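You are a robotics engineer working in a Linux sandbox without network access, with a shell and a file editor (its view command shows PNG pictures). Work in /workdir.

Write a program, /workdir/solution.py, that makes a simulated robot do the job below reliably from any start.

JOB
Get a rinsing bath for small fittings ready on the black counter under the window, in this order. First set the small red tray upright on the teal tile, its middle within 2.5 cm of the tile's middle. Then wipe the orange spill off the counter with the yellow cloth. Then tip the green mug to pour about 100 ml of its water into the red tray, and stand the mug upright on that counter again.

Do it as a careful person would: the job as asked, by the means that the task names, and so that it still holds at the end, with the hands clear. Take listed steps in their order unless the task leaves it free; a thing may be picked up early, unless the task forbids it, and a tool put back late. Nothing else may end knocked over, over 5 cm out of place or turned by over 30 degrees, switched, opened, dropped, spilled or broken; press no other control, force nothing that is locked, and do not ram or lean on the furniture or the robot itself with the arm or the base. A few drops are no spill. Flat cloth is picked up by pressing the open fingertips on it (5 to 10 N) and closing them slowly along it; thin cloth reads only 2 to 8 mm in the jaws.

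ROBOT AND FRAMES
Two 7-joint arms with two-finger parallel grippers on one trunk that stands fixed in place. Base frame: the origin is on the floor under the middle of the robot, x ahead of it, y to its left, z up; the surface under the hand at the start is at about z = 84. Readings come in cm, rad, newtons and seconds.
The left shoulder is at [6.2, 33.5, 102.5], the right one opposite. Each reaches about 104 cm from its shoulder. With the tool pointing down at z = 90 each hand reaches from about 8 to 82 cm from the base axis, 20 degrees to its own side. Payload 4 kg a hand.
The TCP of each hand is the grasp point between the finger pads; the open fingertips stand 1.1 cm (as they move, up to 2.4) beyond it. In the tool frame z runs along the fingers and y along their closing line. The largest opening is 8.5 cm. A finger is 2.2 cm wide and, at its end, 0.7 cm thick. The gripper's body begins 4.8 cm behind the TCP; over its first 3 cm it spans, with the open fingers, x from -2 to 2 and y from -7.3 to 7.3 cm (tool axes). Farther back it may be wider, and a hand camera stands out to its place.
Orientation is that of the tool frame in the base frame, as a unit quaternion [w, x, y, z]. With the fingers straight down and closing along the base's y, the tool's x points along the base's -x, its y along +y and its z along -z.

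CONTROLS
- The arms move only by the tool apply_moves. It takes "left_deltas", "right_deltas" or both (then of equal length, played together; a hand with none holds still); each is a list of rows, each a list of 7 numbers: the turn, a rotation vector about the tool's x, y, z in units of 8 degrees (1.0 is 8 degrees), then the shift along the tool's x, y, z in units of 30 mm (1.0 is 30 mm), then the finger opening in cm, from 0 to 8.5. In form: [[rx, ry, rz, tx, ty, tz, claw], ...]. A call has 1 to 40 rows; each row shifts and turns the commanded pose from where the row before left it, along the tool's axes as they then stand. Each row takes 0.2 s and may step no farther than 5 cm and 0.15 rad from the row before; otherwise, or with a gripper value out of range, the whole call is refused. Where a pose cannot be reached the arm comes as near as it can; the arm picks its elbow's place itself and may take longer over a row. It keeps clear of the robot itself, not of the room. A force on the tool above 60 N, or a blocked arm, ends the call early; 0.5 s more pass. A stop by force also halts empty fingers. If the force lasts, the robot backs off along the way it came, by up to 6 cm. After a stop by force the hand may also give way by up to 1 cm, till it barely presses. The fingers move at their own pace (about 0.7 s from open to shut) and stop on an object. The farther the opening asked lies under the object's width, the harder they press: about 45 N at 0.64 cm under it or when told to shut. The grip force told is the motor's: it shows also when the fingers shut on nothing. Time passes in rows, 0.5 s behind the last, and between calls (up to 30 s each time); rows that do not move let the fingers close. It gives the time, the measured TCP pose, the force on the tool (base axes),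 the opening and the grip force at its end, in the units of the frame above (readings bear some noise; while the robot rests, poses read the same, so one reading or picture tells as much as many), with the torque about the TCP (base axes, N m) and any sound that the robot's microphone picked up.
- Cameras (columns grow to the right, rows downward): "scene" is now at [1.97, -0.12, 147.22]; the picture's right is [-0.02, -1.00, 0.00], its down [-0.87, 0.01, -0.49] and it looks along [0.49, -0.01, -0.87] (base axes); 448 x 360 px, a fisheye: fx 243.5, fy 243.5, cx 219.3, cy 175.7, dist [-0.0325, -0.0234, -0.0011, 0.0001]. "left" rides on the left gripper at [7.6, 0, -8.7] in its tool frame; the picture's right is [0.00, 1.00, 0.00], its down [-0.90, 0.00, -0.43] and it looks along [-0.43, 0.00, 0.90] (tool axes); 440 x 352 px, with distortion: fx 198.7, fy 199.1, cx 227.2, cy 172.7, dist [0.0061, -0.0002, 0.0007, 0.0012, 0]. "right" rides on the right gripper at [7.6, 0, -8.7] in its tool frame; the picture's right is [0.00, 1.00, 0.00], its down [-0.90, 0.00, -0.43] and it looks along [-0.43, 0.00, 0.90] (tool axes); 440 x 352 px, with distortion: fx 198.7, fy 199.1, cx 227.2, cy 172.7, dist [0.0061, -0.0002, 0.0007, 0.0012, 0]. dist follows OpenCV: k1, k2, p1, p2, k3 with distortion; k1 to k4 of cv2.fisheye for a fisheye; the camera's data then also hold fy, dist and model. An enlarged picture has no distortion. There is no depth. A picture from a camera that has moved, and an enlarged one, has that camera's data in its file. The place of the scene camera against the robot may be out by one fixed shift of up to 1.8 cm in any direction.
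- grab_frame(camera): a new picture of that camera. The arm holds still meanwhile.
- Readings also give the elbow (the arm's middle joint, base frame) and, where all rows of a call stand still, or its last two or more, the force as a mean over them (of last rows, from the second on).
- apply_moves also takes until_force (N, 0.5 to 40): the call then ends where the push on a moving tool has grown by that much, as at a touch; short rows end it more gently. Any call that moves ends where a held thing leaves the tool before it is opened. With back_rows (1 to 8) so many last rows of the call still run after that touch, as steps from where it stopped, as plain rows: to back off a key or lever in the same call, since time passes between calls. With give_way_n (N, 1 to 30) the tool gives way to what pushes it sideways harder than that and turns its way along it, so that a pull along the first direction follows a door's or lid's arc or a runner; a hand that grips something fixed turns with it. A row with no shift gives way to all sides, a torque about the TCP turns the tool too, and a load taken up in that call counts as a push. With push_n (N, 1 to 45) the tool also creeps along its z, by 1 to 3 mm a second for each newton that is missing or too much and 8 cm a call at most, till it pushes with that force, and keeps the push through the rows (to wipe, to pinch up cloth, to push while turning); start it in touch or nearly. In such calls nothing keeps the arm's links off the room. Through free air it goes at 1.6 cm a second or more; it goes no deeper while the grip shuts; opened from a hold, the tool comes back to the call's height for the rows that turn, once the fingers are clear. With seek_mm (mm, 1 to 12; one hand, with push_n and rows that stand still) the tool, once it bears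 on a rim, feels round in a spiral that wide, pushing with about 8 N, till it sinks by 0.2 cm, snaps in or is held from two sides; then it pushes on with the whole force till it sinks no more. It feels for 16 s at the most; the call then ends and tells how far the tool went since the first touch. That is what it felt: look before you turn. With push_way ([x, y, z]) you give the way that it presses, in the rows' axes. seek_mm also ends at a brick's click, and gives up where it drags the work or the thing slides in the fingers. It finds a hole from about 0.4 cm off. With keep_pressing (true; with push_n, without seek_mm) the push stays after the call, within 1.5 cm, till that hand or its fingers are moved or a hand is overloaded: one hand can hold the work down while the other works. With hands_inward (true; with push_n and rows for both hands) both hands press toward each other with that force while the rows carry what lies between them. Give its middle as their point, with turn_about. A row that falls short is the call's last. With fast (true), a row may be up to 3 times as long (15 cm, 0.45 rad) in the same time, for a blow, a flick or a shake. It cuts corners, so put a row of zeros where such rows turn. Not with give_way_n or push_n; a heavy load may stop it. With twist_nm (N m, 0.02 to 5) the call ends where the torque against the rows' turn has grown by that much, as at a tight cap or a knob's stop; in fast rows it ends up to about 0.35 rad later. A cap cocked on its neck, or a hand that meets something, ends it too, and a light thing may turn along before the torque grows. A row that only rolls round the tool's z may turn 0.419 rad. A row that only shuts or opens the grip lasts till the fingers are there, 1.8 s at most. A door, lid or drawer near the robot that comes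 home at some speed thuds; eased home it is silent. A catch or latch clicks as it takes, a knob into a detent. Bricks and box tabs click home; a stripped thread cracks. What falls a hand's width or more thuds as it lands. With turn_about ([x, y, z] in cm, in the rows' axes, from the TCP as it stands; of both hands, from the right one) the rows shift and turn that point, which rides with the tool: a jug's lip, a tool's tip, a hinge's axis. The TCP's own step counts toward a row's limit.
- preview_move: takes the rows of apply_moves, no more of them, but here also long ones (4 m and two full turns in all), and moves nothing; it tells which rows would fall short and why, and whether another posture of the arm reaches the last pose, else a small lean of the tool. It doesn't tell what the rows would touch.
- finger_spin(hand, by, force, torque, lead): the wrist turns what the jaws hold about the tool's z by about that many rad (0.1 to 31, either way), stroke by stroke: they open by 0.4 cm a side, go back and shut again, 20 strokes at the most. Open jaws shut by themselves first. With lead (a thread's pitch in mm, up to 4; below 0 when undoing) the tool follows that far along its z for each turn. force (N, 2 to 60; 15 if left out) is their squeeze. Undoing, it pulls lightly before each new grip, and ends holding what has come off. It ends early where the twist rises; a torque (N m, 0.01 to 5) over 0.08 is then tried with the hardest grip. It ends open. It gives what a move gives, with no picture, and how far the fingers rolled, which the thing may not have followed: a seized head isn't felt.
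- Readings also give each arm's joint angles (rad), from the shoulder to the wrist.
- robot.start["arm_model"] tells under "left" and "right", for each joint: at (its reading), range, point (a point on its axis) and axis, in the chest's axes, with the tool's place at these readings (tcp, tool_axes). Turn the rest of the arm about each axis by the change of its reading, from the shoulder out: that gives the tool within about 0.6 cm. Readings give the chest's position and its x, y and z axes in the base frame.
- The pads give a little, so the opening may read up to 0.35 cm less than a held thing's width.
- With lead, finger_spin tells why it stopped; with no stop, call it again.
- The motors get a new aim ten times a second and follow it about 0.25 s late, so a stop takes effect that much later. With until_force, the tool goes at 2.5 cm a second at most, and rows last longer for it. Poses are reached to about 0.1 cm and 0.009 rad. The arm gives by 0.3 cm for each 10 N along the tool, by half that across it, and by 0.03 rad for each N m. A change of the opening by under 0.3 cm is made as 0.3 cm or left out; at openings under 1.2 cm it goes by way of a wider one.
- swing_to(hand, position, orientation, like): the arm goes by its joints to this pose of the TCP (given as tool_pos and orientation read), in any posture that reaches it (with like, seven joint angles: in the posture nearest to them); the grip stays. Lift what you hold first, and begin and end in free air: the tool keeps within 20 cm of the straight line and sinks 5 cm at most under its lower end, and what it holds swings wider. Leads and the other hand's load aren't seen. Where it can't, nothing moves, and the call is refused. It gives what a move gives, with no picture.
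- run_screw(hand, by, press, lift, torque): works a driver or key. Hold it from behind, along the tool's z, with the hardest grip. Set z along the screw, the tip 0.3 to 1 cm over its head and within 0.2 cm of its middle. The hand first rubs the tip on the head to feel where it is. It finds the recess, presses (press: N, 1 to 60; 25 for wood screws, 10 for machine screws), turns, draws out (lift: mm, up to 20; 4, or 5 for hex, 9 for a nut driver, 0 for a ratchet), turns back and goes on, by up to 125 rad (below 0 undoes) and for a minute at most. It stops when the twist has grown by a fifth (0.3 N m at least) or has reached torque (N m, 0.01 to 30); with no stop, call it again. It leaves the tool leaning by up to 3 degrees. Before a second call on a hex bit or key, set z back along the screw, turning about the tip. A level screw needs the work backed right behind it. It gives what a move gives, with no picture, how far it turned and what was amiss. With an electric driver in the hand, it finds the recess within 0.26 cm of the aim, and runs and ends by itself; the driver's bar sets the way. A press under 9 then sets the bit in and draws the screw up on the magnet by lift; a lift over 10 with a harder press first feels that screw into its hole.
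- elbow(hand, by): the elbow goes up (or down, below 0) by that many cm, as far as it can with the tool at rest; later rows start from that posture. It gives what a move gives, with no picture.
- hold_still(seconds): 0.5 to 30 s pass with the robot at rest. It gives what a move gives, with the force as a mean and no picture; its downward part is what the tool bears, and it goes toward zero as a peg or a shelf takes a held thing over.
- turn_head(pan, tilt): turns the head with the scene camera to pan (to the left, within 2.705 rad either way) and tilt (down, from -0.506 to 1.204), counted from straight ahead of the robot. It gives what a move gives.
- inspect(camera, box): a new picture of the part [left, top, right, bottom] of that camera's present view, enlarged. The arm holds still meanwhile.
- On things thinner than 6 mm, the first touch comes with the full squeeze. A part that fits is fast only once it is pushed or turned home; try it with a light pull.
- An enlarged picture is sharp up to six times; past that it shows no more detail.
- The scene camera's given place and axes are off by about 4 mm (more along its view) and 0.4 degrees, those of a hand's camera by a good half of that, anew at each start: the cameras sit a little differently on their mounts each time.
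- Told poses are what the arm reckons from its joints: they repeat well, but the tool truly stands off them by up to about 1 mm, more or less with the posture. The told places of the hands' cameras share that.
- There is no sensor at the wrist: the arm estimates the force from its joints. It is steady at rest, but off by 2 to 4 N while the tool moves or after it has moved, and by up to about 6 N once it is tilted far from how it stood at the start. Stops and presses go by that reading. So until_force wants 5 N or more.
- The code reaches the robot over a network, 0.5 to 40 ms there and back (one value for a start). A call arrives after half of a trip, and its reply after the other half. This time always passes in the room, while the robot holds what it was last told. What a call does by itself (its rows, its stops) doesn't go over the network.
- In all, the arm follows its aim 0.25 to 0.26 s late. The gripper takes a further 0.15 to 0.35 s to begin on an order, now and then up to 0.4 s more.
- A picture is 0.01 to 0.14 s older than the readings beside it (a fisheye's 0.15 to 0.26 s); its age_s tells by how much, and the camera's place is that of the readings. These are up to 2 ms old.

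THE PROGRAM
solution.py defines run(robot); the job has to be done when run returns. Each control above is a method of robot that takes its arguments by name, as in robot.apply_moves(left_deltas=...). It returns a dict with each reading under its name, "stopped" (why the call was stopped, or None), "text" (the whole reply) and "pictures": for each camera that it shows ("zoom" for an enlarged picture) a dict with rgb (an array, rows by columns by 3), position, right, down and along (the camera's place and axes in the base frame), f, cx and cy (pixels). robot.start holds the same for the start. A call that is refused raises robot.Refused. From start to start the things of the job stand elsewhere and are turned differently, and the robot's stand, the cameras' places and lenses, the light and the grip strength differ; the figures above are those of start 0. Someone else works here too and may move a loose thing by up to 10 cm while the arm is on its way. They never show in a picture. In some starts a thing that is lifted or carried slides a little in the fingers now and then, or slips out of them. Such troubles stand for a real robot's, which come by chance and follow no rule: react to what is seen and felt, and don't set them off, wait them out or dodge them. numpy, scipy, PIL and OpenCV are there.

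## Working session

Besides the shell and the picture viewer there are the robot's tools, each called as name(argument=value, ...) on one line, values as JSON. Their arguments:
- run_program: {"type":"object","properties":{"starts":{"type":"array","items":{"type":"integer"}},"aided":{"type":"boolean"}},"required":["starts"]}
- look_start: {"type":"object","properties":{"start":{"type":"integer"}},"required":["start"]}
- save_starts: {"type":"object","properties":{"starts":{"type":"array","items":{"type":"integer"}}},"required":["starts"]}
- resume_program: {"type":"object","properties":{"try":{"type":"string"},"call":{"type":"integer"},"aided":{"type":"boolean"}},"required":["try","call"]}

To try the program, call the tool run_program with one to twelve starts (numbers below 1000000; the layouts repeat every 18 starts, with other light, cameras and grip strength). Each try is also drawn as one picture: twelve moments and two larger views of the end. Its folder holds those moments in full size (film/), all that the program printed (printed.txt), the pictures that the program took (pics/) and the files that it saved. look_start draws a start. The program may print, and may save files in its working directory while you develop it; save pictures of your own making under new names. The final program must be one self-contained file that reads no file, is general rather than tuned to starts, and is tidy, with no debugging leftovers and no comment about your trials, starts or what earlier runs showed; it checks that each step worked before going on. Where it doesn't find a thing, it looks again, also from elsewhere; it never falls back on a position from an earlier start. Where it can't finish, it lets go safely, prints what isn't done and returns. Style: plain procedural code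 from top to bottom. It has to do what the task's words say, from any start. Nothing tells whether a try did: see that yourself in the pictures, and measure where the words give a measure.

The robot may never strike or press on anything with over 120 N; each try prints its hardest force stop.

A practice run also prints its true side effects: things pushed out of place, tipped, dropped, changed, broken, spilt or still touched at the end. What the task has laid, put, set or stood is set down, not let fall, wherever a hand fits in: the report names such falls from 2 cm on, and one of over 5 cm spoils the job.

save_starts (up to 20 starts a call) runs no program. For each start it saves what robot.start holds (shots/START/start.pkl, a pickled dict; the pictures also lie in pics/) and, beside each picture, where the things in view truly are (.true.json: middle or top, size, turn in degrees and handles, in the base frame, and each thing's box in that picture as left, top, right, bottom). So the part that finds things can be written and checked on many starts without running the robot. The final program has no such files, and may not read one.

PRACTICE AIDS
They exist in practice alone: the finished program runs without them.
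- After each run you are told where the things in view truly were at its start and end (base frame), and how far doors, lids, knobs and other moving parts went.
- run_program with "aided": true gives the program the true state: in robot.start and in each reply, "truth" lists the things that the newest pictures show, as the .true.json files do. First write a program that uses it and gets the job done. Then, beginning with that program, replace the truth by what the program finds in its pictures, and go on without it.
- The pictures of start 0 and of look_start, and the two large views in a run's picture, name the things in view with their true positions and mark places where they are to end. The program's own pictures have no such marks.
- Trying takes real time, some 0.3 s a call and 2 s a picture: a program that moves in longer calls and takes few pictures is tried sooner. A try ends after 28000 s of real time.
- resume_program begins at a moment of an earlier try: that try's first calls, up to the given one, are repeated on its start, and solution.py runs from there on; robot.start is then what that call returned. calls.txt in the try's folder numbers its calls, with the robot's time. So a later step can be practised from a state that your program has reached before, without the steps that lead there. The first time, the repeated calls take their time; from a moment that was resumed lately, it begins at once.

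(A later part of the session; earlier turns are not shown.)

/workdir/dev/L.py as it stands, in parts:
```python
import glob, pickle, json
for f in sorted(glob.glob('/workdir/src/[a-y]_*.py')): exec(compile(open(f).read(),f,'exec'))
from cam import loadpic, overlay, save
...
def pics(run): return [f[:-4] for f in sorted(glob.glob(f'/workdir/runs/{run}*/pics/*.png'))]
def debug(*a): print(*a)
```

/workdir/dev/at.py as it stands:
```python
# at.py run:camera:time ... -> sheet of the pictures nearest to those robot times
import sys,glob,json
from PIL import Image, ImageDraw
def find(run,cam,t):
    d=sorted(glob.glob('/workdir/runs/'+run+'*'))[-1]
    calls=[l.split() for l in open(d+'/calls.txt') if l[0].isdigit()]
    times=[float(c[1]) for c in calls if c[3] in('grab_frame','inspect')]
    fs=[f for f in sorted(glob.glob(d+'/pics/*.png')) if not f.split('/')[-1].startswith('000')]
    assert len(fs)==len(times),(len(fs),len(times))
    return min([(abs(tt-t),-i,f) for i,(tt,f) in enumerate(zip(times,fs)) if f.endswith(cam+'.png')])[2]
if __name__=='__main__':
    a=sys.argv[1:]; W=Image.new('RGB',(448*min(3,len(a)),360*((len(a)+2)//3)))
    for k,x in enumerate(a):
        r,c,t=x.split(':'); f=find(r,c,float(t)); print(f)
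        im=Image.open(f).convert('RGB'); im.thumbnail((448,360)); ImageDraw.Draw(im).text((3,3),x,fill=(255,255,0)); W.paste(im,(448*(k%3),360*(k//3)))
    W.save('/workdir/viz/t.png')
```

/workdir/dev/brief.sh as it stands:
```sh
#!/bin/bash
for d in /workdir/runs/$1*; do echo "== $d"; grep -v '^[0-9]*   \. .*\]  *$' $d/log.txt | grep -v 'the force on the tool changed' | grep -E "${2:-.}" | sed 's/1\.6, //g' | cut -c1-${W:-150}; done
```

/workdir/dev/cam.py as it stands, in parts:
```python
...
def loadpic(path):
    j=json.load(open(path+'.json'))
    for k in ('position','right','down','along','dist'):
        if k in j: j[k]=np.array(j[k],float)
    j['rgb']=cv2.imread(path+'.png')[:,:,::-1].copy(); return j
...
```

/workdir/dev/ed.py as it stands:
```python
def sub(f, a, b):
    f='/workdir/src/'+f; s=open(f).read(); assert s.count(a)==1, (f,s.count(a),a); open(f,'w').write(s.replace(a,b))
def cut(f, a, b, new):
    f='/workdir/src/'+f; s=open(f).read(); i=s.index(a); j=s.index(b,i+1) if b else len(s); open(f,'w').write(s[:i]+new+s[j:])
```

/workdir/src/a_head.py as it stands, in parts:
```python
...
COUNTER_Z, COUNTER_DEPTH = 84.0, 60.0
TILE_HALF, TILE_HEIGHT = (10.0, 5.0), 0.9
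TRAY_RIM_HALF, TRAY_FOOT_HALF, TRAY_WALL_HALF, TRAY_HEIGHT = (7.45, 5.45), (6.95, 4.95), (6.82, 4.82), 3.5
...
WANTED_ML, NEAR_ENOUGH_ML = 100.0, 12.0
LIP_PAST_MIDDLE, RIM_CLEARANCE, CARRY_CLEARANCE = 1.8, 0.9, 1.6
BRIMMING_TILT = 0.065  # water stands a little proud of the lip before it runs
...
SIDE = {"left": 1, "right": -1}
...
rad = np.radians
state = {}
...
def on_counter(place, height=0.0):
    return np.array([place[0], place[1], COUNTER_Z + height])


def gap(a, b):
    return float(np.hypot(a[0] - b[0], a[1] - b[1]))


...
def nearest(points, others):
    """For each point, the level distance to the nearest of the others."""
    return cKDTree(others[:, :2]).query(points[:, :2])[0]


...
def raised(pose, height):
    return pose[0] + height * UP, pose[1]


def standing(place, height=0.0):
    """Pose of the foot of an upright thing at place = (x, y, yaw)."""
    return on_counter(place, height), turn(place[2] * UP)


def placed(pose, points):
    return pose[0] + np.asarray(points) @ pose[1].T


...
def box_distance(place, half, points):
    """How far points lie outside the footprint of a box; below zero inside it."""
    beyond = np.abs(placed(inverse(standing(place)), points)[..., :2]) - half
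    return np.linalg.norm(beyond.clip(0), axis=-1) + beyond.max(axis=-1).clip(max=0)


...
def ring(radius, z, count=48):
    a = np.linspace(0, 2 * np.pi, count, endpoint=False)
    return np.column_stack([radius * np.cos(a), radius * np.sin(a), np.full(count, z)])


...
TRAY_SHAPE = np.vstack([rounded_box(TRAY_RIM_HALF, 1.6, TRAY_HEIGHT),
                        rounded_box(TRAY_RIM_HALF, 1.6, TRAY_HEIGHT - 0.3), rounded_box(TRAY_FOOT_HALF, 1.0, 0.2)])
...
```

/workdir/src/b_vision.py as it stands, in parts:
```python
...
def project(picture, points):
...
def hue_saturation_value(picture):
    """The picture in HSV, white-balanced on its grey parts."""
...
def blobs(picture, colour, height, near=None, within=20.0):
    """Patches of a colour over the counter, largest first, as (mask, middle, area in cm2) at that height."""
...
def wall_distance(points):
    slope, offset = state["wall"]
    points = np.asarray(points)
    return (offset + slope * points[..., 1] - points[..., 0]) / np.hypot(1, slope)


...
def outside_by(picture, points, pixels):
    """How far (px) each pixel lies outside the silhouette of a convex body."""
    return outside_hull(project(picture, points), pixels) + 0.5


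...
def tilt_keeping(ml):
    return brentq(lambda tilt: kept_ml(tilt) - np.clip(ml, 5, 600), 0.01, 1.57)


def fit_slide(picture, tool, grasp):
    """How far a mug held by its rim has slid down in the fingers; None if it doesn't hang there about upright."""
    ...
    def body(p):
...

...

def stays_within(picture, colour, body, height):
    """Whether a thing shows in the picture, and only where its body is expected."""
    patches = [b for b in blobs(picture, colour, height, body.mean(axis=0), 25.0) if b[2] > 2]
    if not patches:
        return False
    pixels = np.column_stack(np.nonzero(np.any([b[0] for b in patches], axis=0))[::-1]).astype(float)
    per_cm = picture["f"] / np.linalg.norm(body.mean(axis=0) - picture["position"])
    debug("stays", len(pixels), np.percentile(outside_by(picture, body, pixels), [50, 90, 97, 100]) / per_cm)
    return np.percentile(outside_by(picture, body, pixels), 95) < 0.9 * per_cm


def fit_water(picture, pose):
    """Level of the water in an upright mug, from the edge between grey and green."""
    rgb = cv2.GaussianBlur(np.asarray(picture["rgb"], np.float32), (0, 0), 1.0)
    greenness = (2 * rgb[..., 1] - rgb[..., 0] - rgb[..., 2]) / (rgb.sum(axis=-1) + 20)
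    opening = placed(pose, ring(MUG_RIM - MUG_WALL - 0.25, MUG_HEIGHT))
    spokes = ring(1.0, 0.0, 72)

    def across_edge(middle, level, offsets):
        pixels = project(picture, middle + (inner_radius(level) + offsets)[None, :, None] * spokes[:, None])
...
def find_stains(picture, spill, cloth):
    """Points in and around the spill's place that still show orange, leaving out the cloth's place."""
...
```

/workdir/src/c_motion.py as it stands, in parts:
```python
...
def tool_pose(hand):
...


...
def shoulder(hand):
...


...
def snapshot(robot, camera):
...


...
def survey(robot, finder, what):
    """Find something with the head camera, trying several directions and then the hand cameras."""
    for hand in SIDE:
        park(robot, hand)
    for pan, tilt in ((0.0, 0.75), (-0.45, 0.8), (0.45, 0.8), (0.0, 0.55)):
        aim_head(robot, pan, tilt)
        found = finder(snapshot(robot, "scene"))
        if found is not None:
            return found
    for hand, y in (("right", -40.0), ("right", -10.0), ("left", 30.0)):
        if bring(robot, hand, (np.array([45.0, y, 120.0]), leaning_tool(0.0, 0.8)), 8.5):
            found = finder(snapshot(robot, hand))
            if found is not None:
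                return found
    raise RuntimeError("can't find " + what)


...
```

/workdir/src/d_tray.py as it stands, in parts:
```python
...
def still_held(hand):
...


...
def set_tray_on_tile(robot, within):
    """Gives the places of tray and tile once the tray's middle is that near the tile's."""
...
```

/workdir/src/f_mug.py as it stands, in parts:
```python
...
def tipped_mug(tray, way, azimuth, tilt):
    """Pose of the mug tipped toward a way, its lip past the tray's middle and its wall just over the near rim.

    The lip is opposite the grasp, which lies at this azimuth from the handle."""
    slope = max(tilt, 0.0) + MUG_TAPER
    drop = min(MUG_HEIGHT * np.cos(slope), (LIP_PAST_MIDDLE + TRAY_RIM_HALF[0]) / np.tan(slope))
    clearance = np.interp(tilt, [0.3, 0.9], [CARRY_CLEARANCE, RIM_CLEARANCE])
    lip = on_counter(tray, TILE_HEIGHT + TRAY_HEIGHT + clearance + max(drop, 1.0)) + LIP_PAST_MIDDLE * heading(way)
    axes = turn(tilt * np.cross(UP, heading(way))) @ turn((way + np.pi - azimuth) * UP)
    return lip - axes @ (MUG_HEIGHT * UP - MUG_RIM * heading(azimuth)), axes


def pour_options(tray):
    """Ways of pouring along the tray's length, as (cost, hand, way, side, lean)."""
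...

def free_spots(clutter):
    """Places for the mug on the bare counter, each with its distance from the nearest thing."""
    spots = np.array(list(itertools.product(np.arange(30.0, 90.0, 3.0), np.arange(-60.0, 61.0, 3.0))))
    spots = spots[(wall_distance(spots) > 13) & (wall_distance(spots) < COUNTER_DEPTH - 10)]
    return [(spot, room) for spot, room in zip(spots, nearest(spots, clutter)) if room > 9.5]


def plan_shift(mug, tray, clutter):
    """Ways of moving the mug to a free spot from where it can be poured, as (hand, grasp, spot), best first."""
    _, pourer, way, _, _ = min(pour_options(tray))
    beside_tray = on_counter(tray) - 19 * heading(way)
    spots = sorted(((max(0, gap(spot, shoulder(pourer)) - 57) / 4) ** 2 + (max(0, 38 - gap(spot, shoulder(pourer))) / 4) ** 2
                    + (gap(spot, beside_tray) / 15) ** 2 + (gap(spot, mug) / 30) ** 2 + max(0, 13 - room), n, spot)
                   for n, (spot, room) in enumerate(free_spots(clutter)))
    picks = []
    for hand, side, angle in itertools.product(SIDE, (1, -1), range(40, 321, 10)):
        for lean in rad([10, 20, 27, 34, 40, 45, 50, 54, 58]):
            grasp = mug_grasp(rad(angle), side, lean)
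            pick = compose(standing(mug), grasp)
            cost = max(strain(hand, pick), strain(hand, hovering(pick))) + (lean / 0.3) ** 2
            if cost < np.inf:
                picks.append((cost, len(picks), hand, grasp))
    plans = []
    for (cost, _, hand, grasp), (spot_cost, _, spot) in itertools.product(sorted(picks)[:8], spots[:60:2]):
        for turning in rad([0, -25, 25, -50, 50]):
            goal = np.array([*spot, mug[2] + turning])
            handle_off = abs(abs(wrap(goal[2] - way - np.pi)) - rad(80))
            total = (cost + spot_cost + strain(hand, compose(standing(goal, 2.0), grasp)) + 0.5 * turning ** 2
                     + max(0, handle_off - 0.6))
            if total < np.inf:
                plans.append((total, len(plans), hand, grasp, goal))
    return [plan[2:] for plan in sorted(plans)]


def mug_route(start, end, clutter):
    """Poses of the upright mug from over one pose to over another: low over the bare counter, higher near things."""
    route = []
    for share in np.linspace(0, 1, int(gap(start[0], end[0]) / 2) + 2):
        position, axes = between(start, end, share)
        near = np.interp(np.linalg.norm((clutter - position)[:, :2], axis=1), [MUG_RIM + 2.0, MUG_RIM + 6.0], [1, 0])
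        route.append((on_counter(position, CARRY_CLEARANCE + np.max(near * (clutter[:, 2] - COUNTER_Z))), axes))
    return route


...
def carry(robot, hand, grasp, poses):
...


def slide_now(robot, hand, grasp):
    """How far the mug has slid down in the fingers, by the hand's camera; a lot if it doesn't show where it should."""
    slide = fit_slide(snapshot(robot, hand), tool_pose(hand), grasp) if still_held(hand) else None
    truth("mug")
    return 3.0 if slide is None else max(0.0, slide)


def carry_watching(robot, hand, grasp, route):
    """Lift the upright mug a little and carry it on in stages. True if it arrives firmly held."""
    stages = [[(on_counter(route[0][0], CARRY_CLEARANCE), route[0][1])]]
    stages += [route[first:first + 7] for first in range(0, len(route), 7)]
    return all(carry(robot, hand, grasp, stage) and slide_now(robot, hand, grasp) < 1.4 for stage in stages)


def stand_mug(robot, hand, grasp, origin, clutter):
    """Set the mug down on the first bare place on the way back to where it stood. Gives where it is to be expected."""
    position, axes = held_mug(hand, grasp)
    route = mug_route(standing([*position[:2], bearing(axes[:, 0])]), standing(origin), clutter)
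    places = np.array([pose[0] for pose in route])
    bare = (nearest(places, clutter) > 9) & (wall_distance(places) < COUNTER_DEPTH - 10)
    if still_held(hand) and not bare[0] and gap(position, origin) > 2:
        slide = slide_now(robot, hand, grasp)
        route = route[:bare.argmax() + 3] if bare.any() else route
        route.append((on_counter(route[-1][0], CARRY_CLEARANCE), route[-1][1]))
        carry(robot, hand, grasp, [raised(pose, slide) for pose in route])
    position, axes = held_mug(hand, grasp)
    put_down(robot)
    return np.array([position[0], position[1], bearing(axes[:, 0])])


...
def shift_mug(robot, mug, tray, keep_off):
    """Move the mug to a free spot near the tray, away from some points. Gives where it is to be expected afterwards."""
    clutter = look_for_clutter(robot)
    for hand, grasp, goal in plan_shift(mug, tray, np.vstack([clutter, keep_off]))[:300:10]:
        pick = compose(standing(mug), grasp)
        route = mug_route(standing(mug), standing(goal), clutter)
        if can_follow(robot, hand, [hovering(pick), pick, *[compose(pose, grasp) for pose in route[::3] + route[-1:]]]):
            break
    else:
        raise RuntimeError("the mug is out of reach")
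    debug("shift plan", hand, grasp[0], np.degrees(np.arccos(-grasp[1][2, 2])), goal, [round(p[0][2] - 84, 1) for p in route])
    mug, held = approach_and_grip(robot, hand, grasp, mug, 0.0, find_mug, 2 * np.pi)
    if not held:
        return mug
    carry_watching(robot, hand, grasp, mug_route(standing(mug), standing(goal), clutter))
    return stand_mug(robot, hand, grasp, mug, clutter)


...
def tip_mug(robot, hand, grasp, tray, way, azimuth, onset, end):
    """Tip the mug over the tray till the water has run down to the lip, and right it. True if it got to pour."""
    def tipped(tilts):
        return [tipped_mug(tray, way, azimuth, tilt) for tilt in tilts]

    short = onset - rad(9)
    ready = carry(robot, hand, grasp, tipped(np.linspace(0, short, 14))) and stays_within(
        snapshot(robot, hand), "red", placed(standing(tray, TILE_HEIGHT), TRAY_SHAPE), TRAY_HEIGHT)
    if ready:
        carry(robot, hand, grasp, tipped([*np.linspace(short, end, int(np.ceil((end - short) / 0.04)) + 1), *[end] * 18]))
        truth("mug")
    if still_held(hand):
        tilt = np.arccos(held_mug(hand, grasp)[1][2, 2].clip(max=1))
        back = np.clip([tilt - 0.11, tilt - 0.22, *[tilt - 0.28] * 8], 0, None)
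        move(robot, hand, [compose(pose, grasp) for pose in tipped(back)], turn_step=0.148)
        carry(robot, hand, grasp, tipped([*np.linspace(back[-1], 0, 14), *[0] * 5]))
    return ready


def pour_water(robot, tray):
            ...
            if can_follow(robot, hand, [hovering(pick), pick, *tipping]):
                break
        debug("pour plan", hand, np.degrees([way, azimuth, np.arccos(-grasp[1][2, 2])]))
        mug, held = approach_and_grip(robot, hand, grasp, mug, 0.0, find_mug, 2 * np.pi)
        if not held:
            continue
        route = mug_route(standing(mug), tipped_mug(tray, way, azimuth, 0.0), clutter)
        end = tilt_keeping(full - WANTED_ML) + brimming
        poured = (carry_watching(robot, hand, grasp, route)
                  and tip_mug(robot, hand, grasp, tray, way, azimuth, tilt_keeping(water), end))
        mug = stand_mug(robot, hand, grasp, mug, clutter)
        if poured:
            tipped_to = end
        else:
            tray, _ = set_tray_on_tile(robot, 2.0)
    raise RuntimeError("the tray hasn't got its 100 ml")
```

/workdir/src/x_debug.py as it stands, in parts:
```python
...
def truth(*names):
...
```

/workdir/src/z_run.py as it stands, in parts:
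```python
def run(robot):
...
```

run_program(starts=[5,13,10,11,1,2,14,16], aided=true)

```text
start 5: the program ran to its end; ended at 211 s after 145 calls; force stops 0; side effects: none; picture: runs/014_start5/film.png
truly, at the start (base frame, cm): tag tray middle [61.6, -55.8, 85.7], turned -90.0 degrees; wall tile middle [56.1, -32.7, 84.4], turned 41.0 degrees; polishing cloth middle [70.1, 19.8, 84.1], its own corners [[56.8, 33.5, 84.1], [56.4, 7.5, 84.1], [82.7, 6.7, 84.1], [83.1, 32.8, 84.1]], 100% lying open; mug middle [96.4, -12.9, 90.0], turned 145.0 degrees; window counter top [73.0, -30.0, 84.0], turned -90.0 degrees
truly, at the end (base frame, cm): tag tray middle [56.1, -32.7, 86.6], turned -105.0 degrees; wall tile middle [56.1, -32.7, 84.4], turned 41.0 degrees; polishing cloth middle [69.7, 19.7, 84.5], its own corners [[56.7, 31.8, 84.1], [63.7, 14.0, 84.0], [80.1, 5.9, 84.1], [80.2, 31.7, 84.1]], 74% lying open; mug middle [61.7, -11.9, 90.0], turned 148.0 degrees; window counter top [73.0, -30.0, 84.0], turned -90.0 degrees
truly, parts that move: third window base cupboard door turns from 0 (shut) to 92 (open) degrees: 0 at the start, 0 to 0 on the way, 0 at the end
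poured 91.39356760741896

start 13: the program ran to its end; ended at 210 s after 149 calls; force stops 0; side effects: none; picture: runs/014_start13/film.png
truly, at the start (base frame, cm): tag tray middle [70.8, -46.3, 85.7], turned -90.0 degrees; wall tile middle [50.0, -29.3, 84.4], turned -160.0 degrees; polishing cloth middle [65.1, 19.8, 84.1], its own corners [[51.8, 33.5, 84.1], [51.4, 7.5, 84.1], [77.7, 6.7, 84.1], [78.1, 32.8, 84.1]], 100% lying open; mug middle [92.5, -37.2, 90.0], turned 94.0 degrees; window counter top [68.0, -30.0, 84.0], turned -90.0 degrees
truly, at the end (base frame, cm): tag tray middle [50.0, -29.0, 86.6], turned -105.0 degrees; wall tile middle [50.0, -29.3, 84.4], turned -160.0 degrees; polishing cloth middle [65.7, 19.8, 84.5], its own corners [[56.5, 34.8, 84.1], [55.7, 16.9, 84.0], [70.8, 6.2, 84.1], [78.5, 28.6, 84.1]], 71% lying open; mug middle [58.3, -10.6, 90.0], turned 124.0 degrees; window counter top [68.0, -30.0, 84.0], turned -90.0 degrees
poured 90.68065955776547

start 10: the program ran to its end; ended at 244 s after 168 calls; force stops 0; side effects: none; picture: runs/014_start10/film.png
truly, at the start (base frame, cm): tag tray middle [80.6, -33.7, 85.7], turned -90.0 degrees; wall tile middle [63.4, -8.5, 84.4], turned 95.0 degrees; polishing cloth middle [60.1, 24.9, 84.1], its own corners [[46.8, 38.5, 84.1], [46.4, 12.5, 84.1], [72.7, 11.7, 84.1], [73.1, 37.8, 84.1]], 100% lying open; mug middle [83.9, 21.5, 90.0], turned -174.0 degrees; window counter top [63.0, -25.0, 84.0], turned -90.0 degrees
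truly, at the end (base frame, cm): tag tray middle [63.9, -7.9, 86.6], turned -80.0 degrees; wall tile middle [63.4, -8.5, 84.4], turned 95.0 degrees; polishing cloth middle [58.8, 24.6, 84.5], its own corners [[43.6, 33.7, 84.1], [49.5, 15.8, 84.1], [66.1, 12.3, 84.1], [69.7, 34.2, 84.1]], 67% lying open; mug middle [49.8, 3.5, 90.0], turned -167.0 degrees; window counter top [63.0, -25.0, 84.0], turned -90.0 degrees; counter cloth middle [60.1, -75.2, 84.1], its own corners [[46.8, -61.5, 84.1], [46.4, -87.5, 84.1], [72.7, -88.3, 84.1], [73.0, -62.2, 84.1]], 100% lying open
poured 100.72476960362577

start 11: the program ran to its end; ended at 223 s after 148 calls; force stops 0; side effects: none; picture: runs/014_start11/film.png
truly, at the start (base frame, cm): tag tray middle [74.8, -35.7, 85.7], turned -90.0 degrees; wall tile middle [37.5, 7.2, 84.4], turned -128.0 degrees; polishing cloth middle [50.1, 49.9, 84.1], its own corners [[36.8, 63.5, 84.1], [36.4, 37.5, 84.1], [62.7, 36.7, 84.1], [63.1, 62.8, 84.1]], 100% lying open; mug middle [57.6, 2.6, 90.0], turned -162.0 degrees; window counter top [53.0, 0.0, 84.0], turned -90.0 degrees; counter cloth middle [50.1, -50.1, 84.1], its own corners [[36.8, -36.5, 84.1], [36.4, -62.5, 84.1], [62.7, -63.3, 84.1], [63.0, -37.2, 84.1]], 100% lying open
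truly, at the end (base frame, cm): tag tray middle [37.8, 7.2, 86.6], turned -60.0 degrees; wall tile middle [37.5, 7.2, 84.4], turned -128.0 degrees; polishing cloth middle [49.5, 49.6, 84.4], its own corners [[35.1, 60.5, 84.4], [41.7, 39.1, 84.1], [58.6, 39.4, 84.1], [61.1, 61.6, 84.1]], 77% lying open; mug middle [57.7, 2.4, 90.0], turned -163.0 degrees; window counter top [53.0, 0.0, 84.0], turned -90.0 degrees; counter cloth middle [50.1, -50.1, 84.1], its own corners [[36.8, -36.5, 84.1], [36.4, -62.5, 84.1], [62.7, -63.3, 84.1], [63.0, -37.2, 84.1]], 100% lying open
truly, parts that move: third window base cupboard door turns from 0 (shut) to 92 (open) degrees: 0 at the start, 0 to 0 on the way, 0 at the end
poured 107.06386782861294

start 1: the program ran to its end; ended at 220 s after 151 calls; force stops 0; side effects: none; picture: runs/014_start1/film.png
truly, at the start (base frame, cm): tag tray middle [74.2, -42.3, 85.7], turned -90.0 degrees; wall tile middle [45.6, -19.0, 84.4], turned 123.0 degrees; polishing cloth middle [60.1, 29.9, 84.1], its own corners [[46.8, 43.5, 84.1], [46.4, 17.5, 84.1], [72.7, 16.7, 84.1], [73.1, 42.8, 84.1]], 100% lying open; mug middle [85.5, 0.9, 90.0], turned 130.0 degrees; window counter top [63.0, -20.0, 84.0], turned -90.0 degrees
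truly, at the end (base frame, cm): tag tray middle [45.6, -18.6, 86.6], turned -60.0 degrees; wall tile middle [45.6, -19.0, 84.4], turned 123.0 degrees; polishing cloth middle [60.4, 30.1, 84.6], its own corners [[45.5, 40.3, 84.1], [52.2, 24.4, 84.0], [68.8, 17.6, 84.1], [71.8, 41.3, 84.1]], 72% lying open; mug middle [48.5, -43.7, 90.0], turned 113.0 degrees; window counter top [63.0, -20.0, 84.0], turned -90.0 degrees; counter cloth middle [60.1, -70.2, 84.1], its own corners [[46.8, -56.5, 84.1], [46.4, -82.5, 84.1], [72.7, -83.3, 84.1], [73.0, -57.2, 84.1]], 100% lying open
truly, parts that move: third window base cupboard door turns from 0 (shut) to 92 (open) degrees: 0 at the start, 0 to 0 on the way, 0 at the end
poured 99.63125429459595

start 2: the program ran to its end; ended at 230 s after 154 calls; force stops 0; side effects: none; picture: runs/014_start2/film.png
truly, at the start (base frame, cm): tag tray middle [82.8, -24.9, 85.7], turned -90.0 degrees; wall tile middle [65.1, -25.0, 84.4], turned 73.0 degrees; polishing cloth middle [70.1, 24.8, 84.1], its own corners [[56.8, 38.5, 84.1], [56.4, 12.5, 84.1], [82.7, 11.7, 84.1], [83.1, 37.8, 84.1]], 100% lying open; mug middle [77.7, 2.7, 90.0], turned 32.0 degrees; window counter top [73.0, -25.0, 84.0], turned -90.0 degrees
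truly, at the end (base frame, cm): tag tray middle [65.1, -25.0, 86.6], turned -90.0 degrees; wall tile middle [65.1, -25.0, 84.4], turned 73.0 degrees; polishing cloth middle [69.9, 23.6, 84.4], its own corners [[56.4, 35.4, 84.1], [60.9, 18.2, 84.1], [75.5, 10.0, 84.1], [82.6, 33.7, 84.1]], 75% lying open; mug middle [82.6, -9.1, 90.0], turned 31.0 degrees; window counter top [73.0, -25.0, 84.0], turned -90.0 degrees
truly, parts that move: third window base cupboard door turns from 0 (shut) to 92 (open) degrees: 0 at the start, 0 to 0 on the way, 0 at the end
poured 103.69520247297267

start 14: the program ran to its end; ended at 225 s after 158 calls; force stops 0; side effects: spilled 19 ml or g; something was spilt; picture: runs/014_start14/film.png
truly, at the start (base frame, cm): tag tray middle [88.4, -23.3, 85.7], turned -90.0 degrees; wall tile middle [67.4, -19.6, 84.4], turned 129.0 degrees; polishing cloth middle [65.1, 24.8, 84.1], its own corners [[51.8, 38.5, 84.1], [51.4, 12.5, 84.1], [77.7, 11.7, 84.1], [78.1, 37.8, 84.1]], 100% lying open; mug middle [91.1, 12.0, 90.0], turned -24.0 degrees; window counter top [68.0, -25.0, 84.0], turned -90.0 degrees
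truly, at the end (base frame, cm): tag tray middle [66.6, -15.0, 86.6], turned -76.0 degrees; wall tile middle [67.4, -19.6, 84.4], turned 129.0 degrees; polishing cloth middle [66.4, 25.0, 84.4], its own corners [[56.9, 40.0, 84.1], [56.7, 18.7, 84.0], [74.0, 12.8, 84.1], [79.7, 33.4, 84.1]], 73% lying open; mug middle [56.3, -35.0, 90.0], turned -52.0 degrees; window counter top [68.0, -25.0, 84.0], turned -90.0 degrees
truly, parts that move: third window base cupboard door turns from 0 (shut) to 92 (open) degrees: 0 at the start, 0 to 0 on the way, 0 at the end
poured 100.00208435811916

start 16: the program ran to its end; ended at 215 s after 147 calls; force stops 0; side effects: none; picture: runs/014_start16/film.png
truly, at the start (base frame, cm): tag tray middle [69.1, -3.4, 85.7], turned -90.0 degrees; wall tile middle [70.3, -32.9, 84.4], turned -114.0 degrees; polishing cloth middle [65.1, 29.8, 84.1], its own corners [[51.8, 43.5, 84.1], [51.4, 17.5, 84.1], [77.7, 16.7, 84.1], [78.1, 42.8, 84.1]], 100% lying open; mug middle [88.9, -3.8, 90.0], turned 44.0 degrees; window counter top [68.0, -20.0, 84.0], turned -90.0 degrees
truly, at the end (base frame, cm): tag tray middle [70.3, -32.7, 86.6], turned -90.0 degrees; wall tile middle [70.3, -32.9, 84.4], turned -114.0 degrees; polishing cloth middle [64.9, 30.1, 84.7], its own corners [[50.4, 40.7, 84.1], [58.6, 21.2, 84.0], [72.7, 25.3, 84.1], [76.8, 41.0, 84.1]], 68% lying open; mug middle [60.2, -15.3, 90.0], turned 10.0 degrees; window counter top [68.0, -20.0, 84.0], turned -90.0 degrees
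poured 99.70394248512864
```

```bash
cd /workdir; cp solution.py dev/good_014.py; sed -n '/pour plan right/,$p;/pour plan left/,$p' runs/014_start14/log.txt | sed 's/q \[[^]]*\]//' | cut -c1-190 | uniq | head -50; grep -E "tray \[|shift plan" runs/014_start14/log.txt | cut -c1-150; dev/brief.sh 014 'WATER.*[0-9]$|STOP|reach|Error|stains \(' | cut -c1-140
```

```text
178 pour plan right [-75.73 -40.    10.61]
181   . right [57.28, -31.16, 99.79] F [-1.0, 0.5, -0.1] w 3.24 0.00   
181 hover sees [ 57.42 -36.73   2.15] [ 57.29 -35.91   2.2 ]
182   . right [57.66, -31.95, 99.81] F [-1.1, 1.6, -1.0] w 3.24 0.10   
182 hover sees [ 57.4  -36.65   2.15] [ 57.42 -36.73   2.15]
185   . right [57.8, -31.96, 94.97] F [-1.6, -1.2, 1.0] w 3.24 0.20   
187   . right [57.79, -31.94, 94.97] F [-1.3, 0.7, 0.8] w 0.40 31.10   
189   . right [57.73, -32.0, 96.41] F [0.2, 1.1, -3.8] w 0.40 31.70   
189 grasp fit [-0.66  0.02] 0.83
189    true mug [ 57.32 -36.59  91.5 ] -52.00 0 
191   . right [61.62, -21.9, 100.99] F [-1.5, -2.1, 2.0] w 0.44 32.40   
191 grasp fit [1.24 0.15] 0.50
191    true mug [ 62.89 -26.52  94.1 ] -38.00 8 
193   . right [65.61, -12.23, 100.71] F [1.6, 3.1, -0.3] w 0.40 31.60   
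193 grasp fit [ 0.82 -0.01] 0.46
193    true mug [ 66.8  -16.81  94.3 ] -28.00 2 
196   . right [66.12, -14.5, 102.99] F [0.7, 1.4, -2.5] w 0.28 30.90   
196 stays 5657 [-1.75  0.34  0.87  2.55]
203   . right [66.9, -17.35, 100.76] F [0.3, 1.8, -2.2] w 0.28 30.30   
203    true mug [ 66.64 -12.85  95.5 ] -4.00 70 
205   . right [66.38, -15.22, 102.2] F [0.5, 1.4, -3.2] w 0.28 30.80   
210   . right [65.55, -12.11, 100.87] F [-1.3, 2.0, -2.6] w 0.28 30.20   
210 grasp fit [0.89 0.02] 0.42
210    true mug [ 67.06 -16.68  94.3 ] -30.00 1 
214   . right [57.72, -31.95, 97.36] F [-0.9, 1.1, -2.0] w 0.28 30.30   
215   . right [57.79, -31.88, 97.09] F [-0.8, 0.6, -0.1] w 0.28 30.30  STOP stopped in row 4 (right hand): the force on the tool changed by as much as was asked; the commanded pose now lies 
217   . right [57.79, -32.02, 97.06] F [0.0, 1.1, -0.6] w 3.20 0.10   
218   . right [57.58, -31.9, 102.06] F [-2.0, 0.1, -1.2] w 3.20 0.00   
220   . right [52.24, -36.27, 103.95] F [0.3, 0.8, -1.7] w 8.52 0.10   
220 mug [ 57.56 -36.48   2.25]
220    true mug [ 57.62 -36.69  90.  ] -52.00 0 
220 pour plans [0.5, 0.6, 0.6] (0.4161737163830955, 'right', 1.8198502322108578, 1, 0.17453292519943295)
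221   . right [52.44, -36.14, 103.83] F [-0.1, 1.5, -0.5] w 8.52 0.00   
221 gauge [-0.06 -0.27  0.78] 1.00
221 water 3.08 67 72 [-0.01  0.06]
221 WATER 233.99 133.99 100.00 70.65
223   . right [42.14, -47.65, 109.07] F [-2.2, 0.3, -1.1] w 8.52 0.10   
225   . right [31.71, -58.98, 114.48] F [-0.5, -0.5, 0.0] w 8.52 0.00   
25 tray [ 88.13 -23.6   -1.57] tile [ 67.67 -19.72  -0.89]
25    true tag tray [ 88.4 -23.3  85.7] -90.00 0 
46 tray [ 67.61 -19.74  -1.31] tile [ 67.65 -19.72  -0.89]
46    true tag tray [ 67.5 -19.7  86.6] -75.00 0 
117 tray [ 67.68 -19.74  -1.32] tile [ 67.67 -19.79  -0.89]
117    true tag tray [ 67.5 -19.7  86.6] -75.00 0 
131 shift plan left [ 1.51  4.51 12.38] 45.11 [ 57.   -36.     2.29] [1.6, 1.6, 1.6, 1.6, 1.6, 1.6, 1.6, 1.6, 1.6, 1.6, 3.3, 5.4, 6.0, 6.0, 6.0, 6.0, 
== /workdir/runs/014_start1
216 WATER 245.06 145.43 99.63 69.59
== /workdir/runs/014_start10
239 WATER 228.54 127.81 100.72 71.19
== /workdir/runs/014_start11
41   . right [68.87, -37.36, 90.13] F [-0.4, 0.8, 2.3] w 0.00 19.80 q [-0.4, 0.7, -0.6, 1.4, 0.5, 0.7, -0.1] STOP stopped in row 7 (right ha
218 WATER 187.05 79.99 107.06 75.54
== /workdir/runs/014_start13
205 WATER 200.60 109.92 90.68 74.06
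== /workdir/runs/014_start14
221 WATER 233.99 133.99 100.00 70.65
== /workdir/runs/014_start16
211 WATER 214.54 114.83 99.70 72.59
== /workdir/runs/014_start2
225 WATER 217.30 113.60 103.70 72.31
== /workdir/runs/014_start5
207 WATER 189.79 98.39 91.39 75.24
```

```bash
cd /workdir; python3 dev/at.py 014_start14:right:191 014_start14:right:193 014_start14:right:196 014_start16:right:184 014_start16:right:187 014_start2:right:201; grep stays runs/014*/log.txt
```

```text
/workdir/runs/014_start14/pics/157_right.png
/workdir/runs/014_start14/pics/159_right.png
/workdir/runs/014_start14/pics/161_right.png
/workdir/runs/014_start16/pics/147_right.png
/workdir/runs/014_start16/pics/149_right.png
/workdir/runs/014_start2/pics/157_right.png
runs/014_start1/log.txt:191 stays 8898 [-3.16 -0.68 -0.22  0.63]
runs/014_start10/log.txt:207 stays 3172 [-1.52 -0.29 -0.09  0.04]
runs/014_start11/log.txt:184 stays 3936 [-2.53 -0.67 -0.4  -0.09]
runs/014_start13/log.txt:180 stays 4339 [-2.61 -0.5  -0.17  0.06]
runs/014_start14/log.txt:196 stays 5657 [-1.75  0.34  0.87  2.55]
runs/014_start16/log.txt:186 stays 4752 [-1.89 -0.5  -0.27 -0.01]
runs/014_start2/log.txt:200 stays 8173 [-3.74 -0.61 -0.15  0.24]
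runs/014_start5/log.txt:182 stays 5500 [-3.   -0.72 -0.36 -0.1 ]
```

View /workdir/viz/t.png

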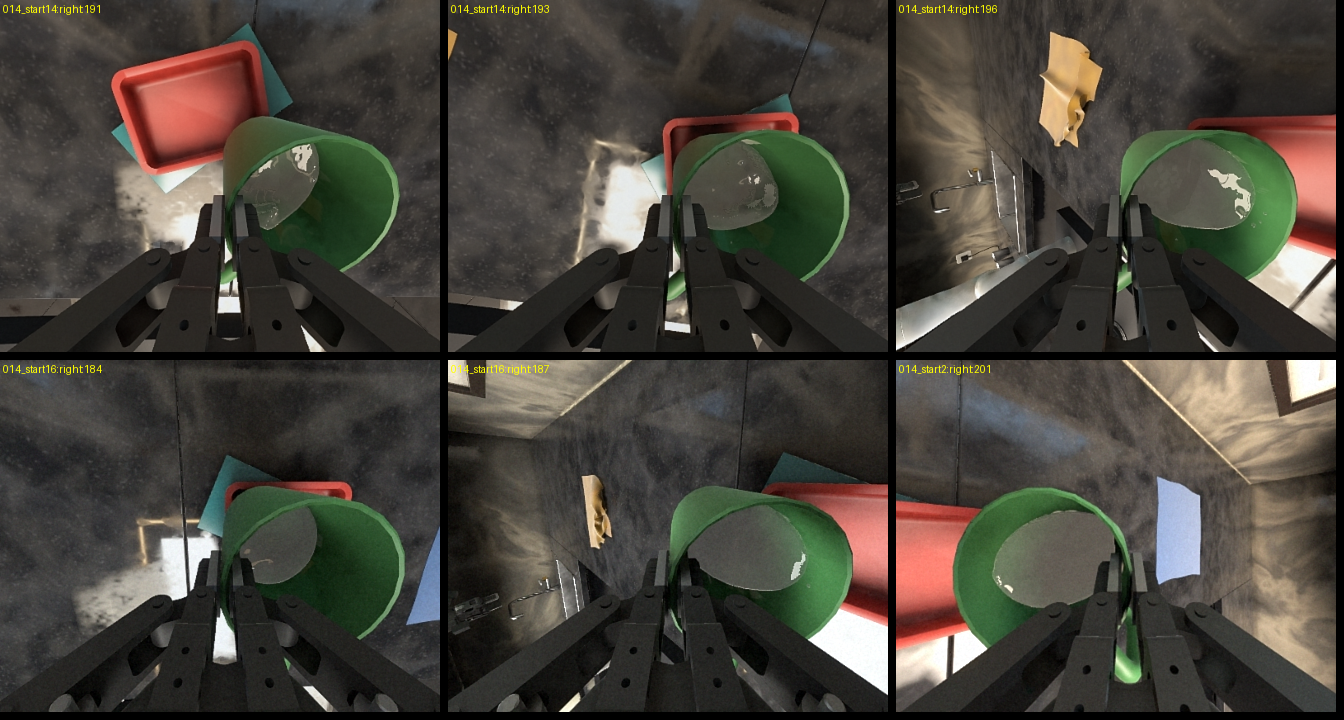

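```bash
cd /workdir/dev; python3 - <<'E'
from ed import *
F,C,G,D,A,B='f_mug.py','c_motion.py','g_wipe.py','d_tray.py','a_head.py','b_vision.py'
sub(A,'LIP_PAST_MIDDLE, RIM_CLEARANCE, CARRY_CLEARANCE = 1.8, 0.9, 1.6','''LIP_PAST_MIDDLE, RIM_CLEARANCE = 1.8, 0.9
CARRY_HEIGHT, SLIDE_ROOM = 1.6, 3.4  # room under a carried thing: over the bare counter, and over other things''')
s=open('/workdir/src/'+F).read()
s=s.replace('np.interp(tilt, [0.3, 0.9], [CARRY_CLEARANCE, RIM_CLEARANCE])','np.interp(tilt, [0.6, 0.95], [SLIDE_ROOM, RIM_CLEARANCE])')
s=s.replace('''        route.append((on_counter(position, CARRY_CLEARANCE + np.max(near * (clutter[:, 2] - COUNTER_Z))), axes))''',
'''        extra = np.max(near * (clutter[:, 2] - COUNTER_Z + SLIDE_ROOM - CARRY_HEIGHT))
        route.append((on_counter(position, CARRY_HEIGHT + extra), axes))''').replace('CARRY_CLEARANCE','CARRY_HEIGHT')
open('/workdir/src/'+F,'w').write(s)
cut(F,'def slide_now(','def stand_mug(','''def slide_now(robot, hand, grasp):
    """How far the mug has slid down in the fingers, by the hand's camera; a lot if it doesn't show where it should."""
    slide = fit_slide(snapshot(robot, hand), tool_pose(hand), grasp) if still_held(hand) else None
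    truth("mug")
    return 3.0 if slide is None else slide


def carry_watching(robot, hand, grasp, route):
    """Lift the upright mug a little and carry it on in stages. Gives the grasp as it is then, or None if it is loose."""
    at_rest, slide = min(slide_now(robot, hand, grasp), 0.8), 0.0
    lift = on_counter(route[0][0], CARRY_HEIGHT), route[0][1]
    for stage in [[lift]] + [route[first:first + 6] for first in range(0, len(route), 6)]:
        if not carry(robot, hand, raised(grasp, slide), stage):
            return None
        slide = max(0.0, slide_now(robot, hand, grasp) - at_rest)
        if slide > 1.2:
            return None
    return raised(grasp, slide)


''')
sub(F,'''        slide = slide_now(robot, hand, grasp)
        route = route[:bare''','''        slide = max(0.0, slide_now(robot, hand, grasp) + 0.5)
        route = route[:bare''')
cut(F,'def free_spots(','    picks = []','''def free_spots(mug, tray, clutter, keep_off):
    """Places on the bare counter from which the mug is easy to pour, as (cost, place), best first."""
    spots = np.array(list(itertools.product(np.arange(30.0, 90.0, 3.0), np.arange(-60.0, 61.0, 3.0))))
    room = nearest(spots, np.vstack([clutter, keep_off]))
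    free = (room > 9.5) & (wall_distance(spots) > 13) & (wall_distance(spots) < COUNTER_DEPTH - 10)
    pourer, costs = shoulder(min(pour_options(tray))[1]), []
    for spot, room in zip(spots[free], room[free]):
        way = np.linspace(mug[:2], spot, 12)[2:]
        crossing = np.mean(nearest(way, clutter) < 8) + np.mean(box_distance(tray, TRAY_RIM_HALF, on_counter(way)) < 9)
        stretch = max(0, gap(spot, pourer) - 57, 38 - gap(spot, pourer))
        costs.append((stretch / 4) ** 2 + (gap(spot, tray) / 25) ** 2 + (gap(spot, mug) / 30) ** 2 + max(0, 13 - room)
                     + 8 * crossing)
    return [(costs[n], spots[free][n]) for n in np.argsort(costs)]


def plan_shift(mug, tray, spots):
    """Ways of moving the mug to one of some free spots, as (hand, grasp, goal), best first."""
    way = min(pour_options(tray))[2]
''')
sub(F,'(spot_cost, _, spot) in itertools','(spot_cost, spot) in itertools')
sub(F,'plan_shift(mug, tray, np.vstack([clutter, keep_off]))','plan_shift(mug, tray, free_spots(mug, tray, clutter, keep_off))')
sub(A,'''    return np.array([place[0], place[1], COUNTER_Z + height])''','''    """The point, or points, this high over a place, or places, on the counter."""
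    level = np.asarray(place, float)[..., :2]
    return np.concatenate([level, np.full_like(level[..., :1], COUNTER_Z + height)], axis=-1)''')
cut(F,'''    short = onset - rad(9)''','    if ready:','''    def tray_in_place():
        return stays_within(snapshot(robot, hand), "red", placed(standing(tray, TILE_HEIGHT), TRAY_SHAPE))

    short = onset - rad(9)
    ready = (tray_in_place() is not False and carry(robot, hand, grasp, tipped(np.linspace(0, short, 14)))
             and tray_in_place())
''')
sub(F,'''        poured = (carry_watching(robot, hand, grasp, route)
                  and tip_mug(robot, hand, grasp, tray, way, azimuth, tilt_keeping(water), end))
''','''        firm = carry_watching(robot, hand, grasp, route)
        poured = firm and tip_mug(robot, hand, firm, tray, way, azimuth, tilt_keeping(water), end)
''')
cut(B,'def stays_within(','def fit_water(','''def stays_within(picture, colour, body):
    """Whether a thing shows only where its body is expected; None if it doesn't show."""
    middle = body.mean(axis=0)
    patches = [b for b in blobs(picture, colour, middle[2] - COUNTER_Z, middle, 25.0) if b[2] > 2]
    if not patches:
        return None
    pixels = np.column_stack(np.nonzero(np.any([b[0] for b in patches], axis=0))[::-1]).astype(float)
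    per_cm = picture["f"] / np.linalg.norm(middle - picture["position"])
    debug("stays", len(pixels), np.percentile(outside_by(picture, body, pixels), [50, 90, 98.5, 100]) / per_cm)
    return bool(np.percentile(outside_by(picture, body, pixels), 98.5) < 0.9 * per_cm)


''')
sub('z_run.py','''        for hand in SIDE:''','''        set_tray_on_tile(robot, 2.2)
        for hand in SIDE:''')
E
./mk.sh; cat > t5.py <<'E'
from L import *
from at import find
state['wall']=(0,89)
p=loadpic(pics('004')[11]); sp=on_counter(np.array([46,20.3])+ring(1,0,30)[:,:2]*np.random.rand(30,1)*4.5)
r=find_stains(p,sp,np.array([[0,0,0.]])); print(None if r is None else (r.mean(0),len(r)/16))
h=hue_saturation_value(p); u=project(p,r.mean(0)) if r is not None else None; print(u)
E
python3 t5.py
```

```text
None
None
```

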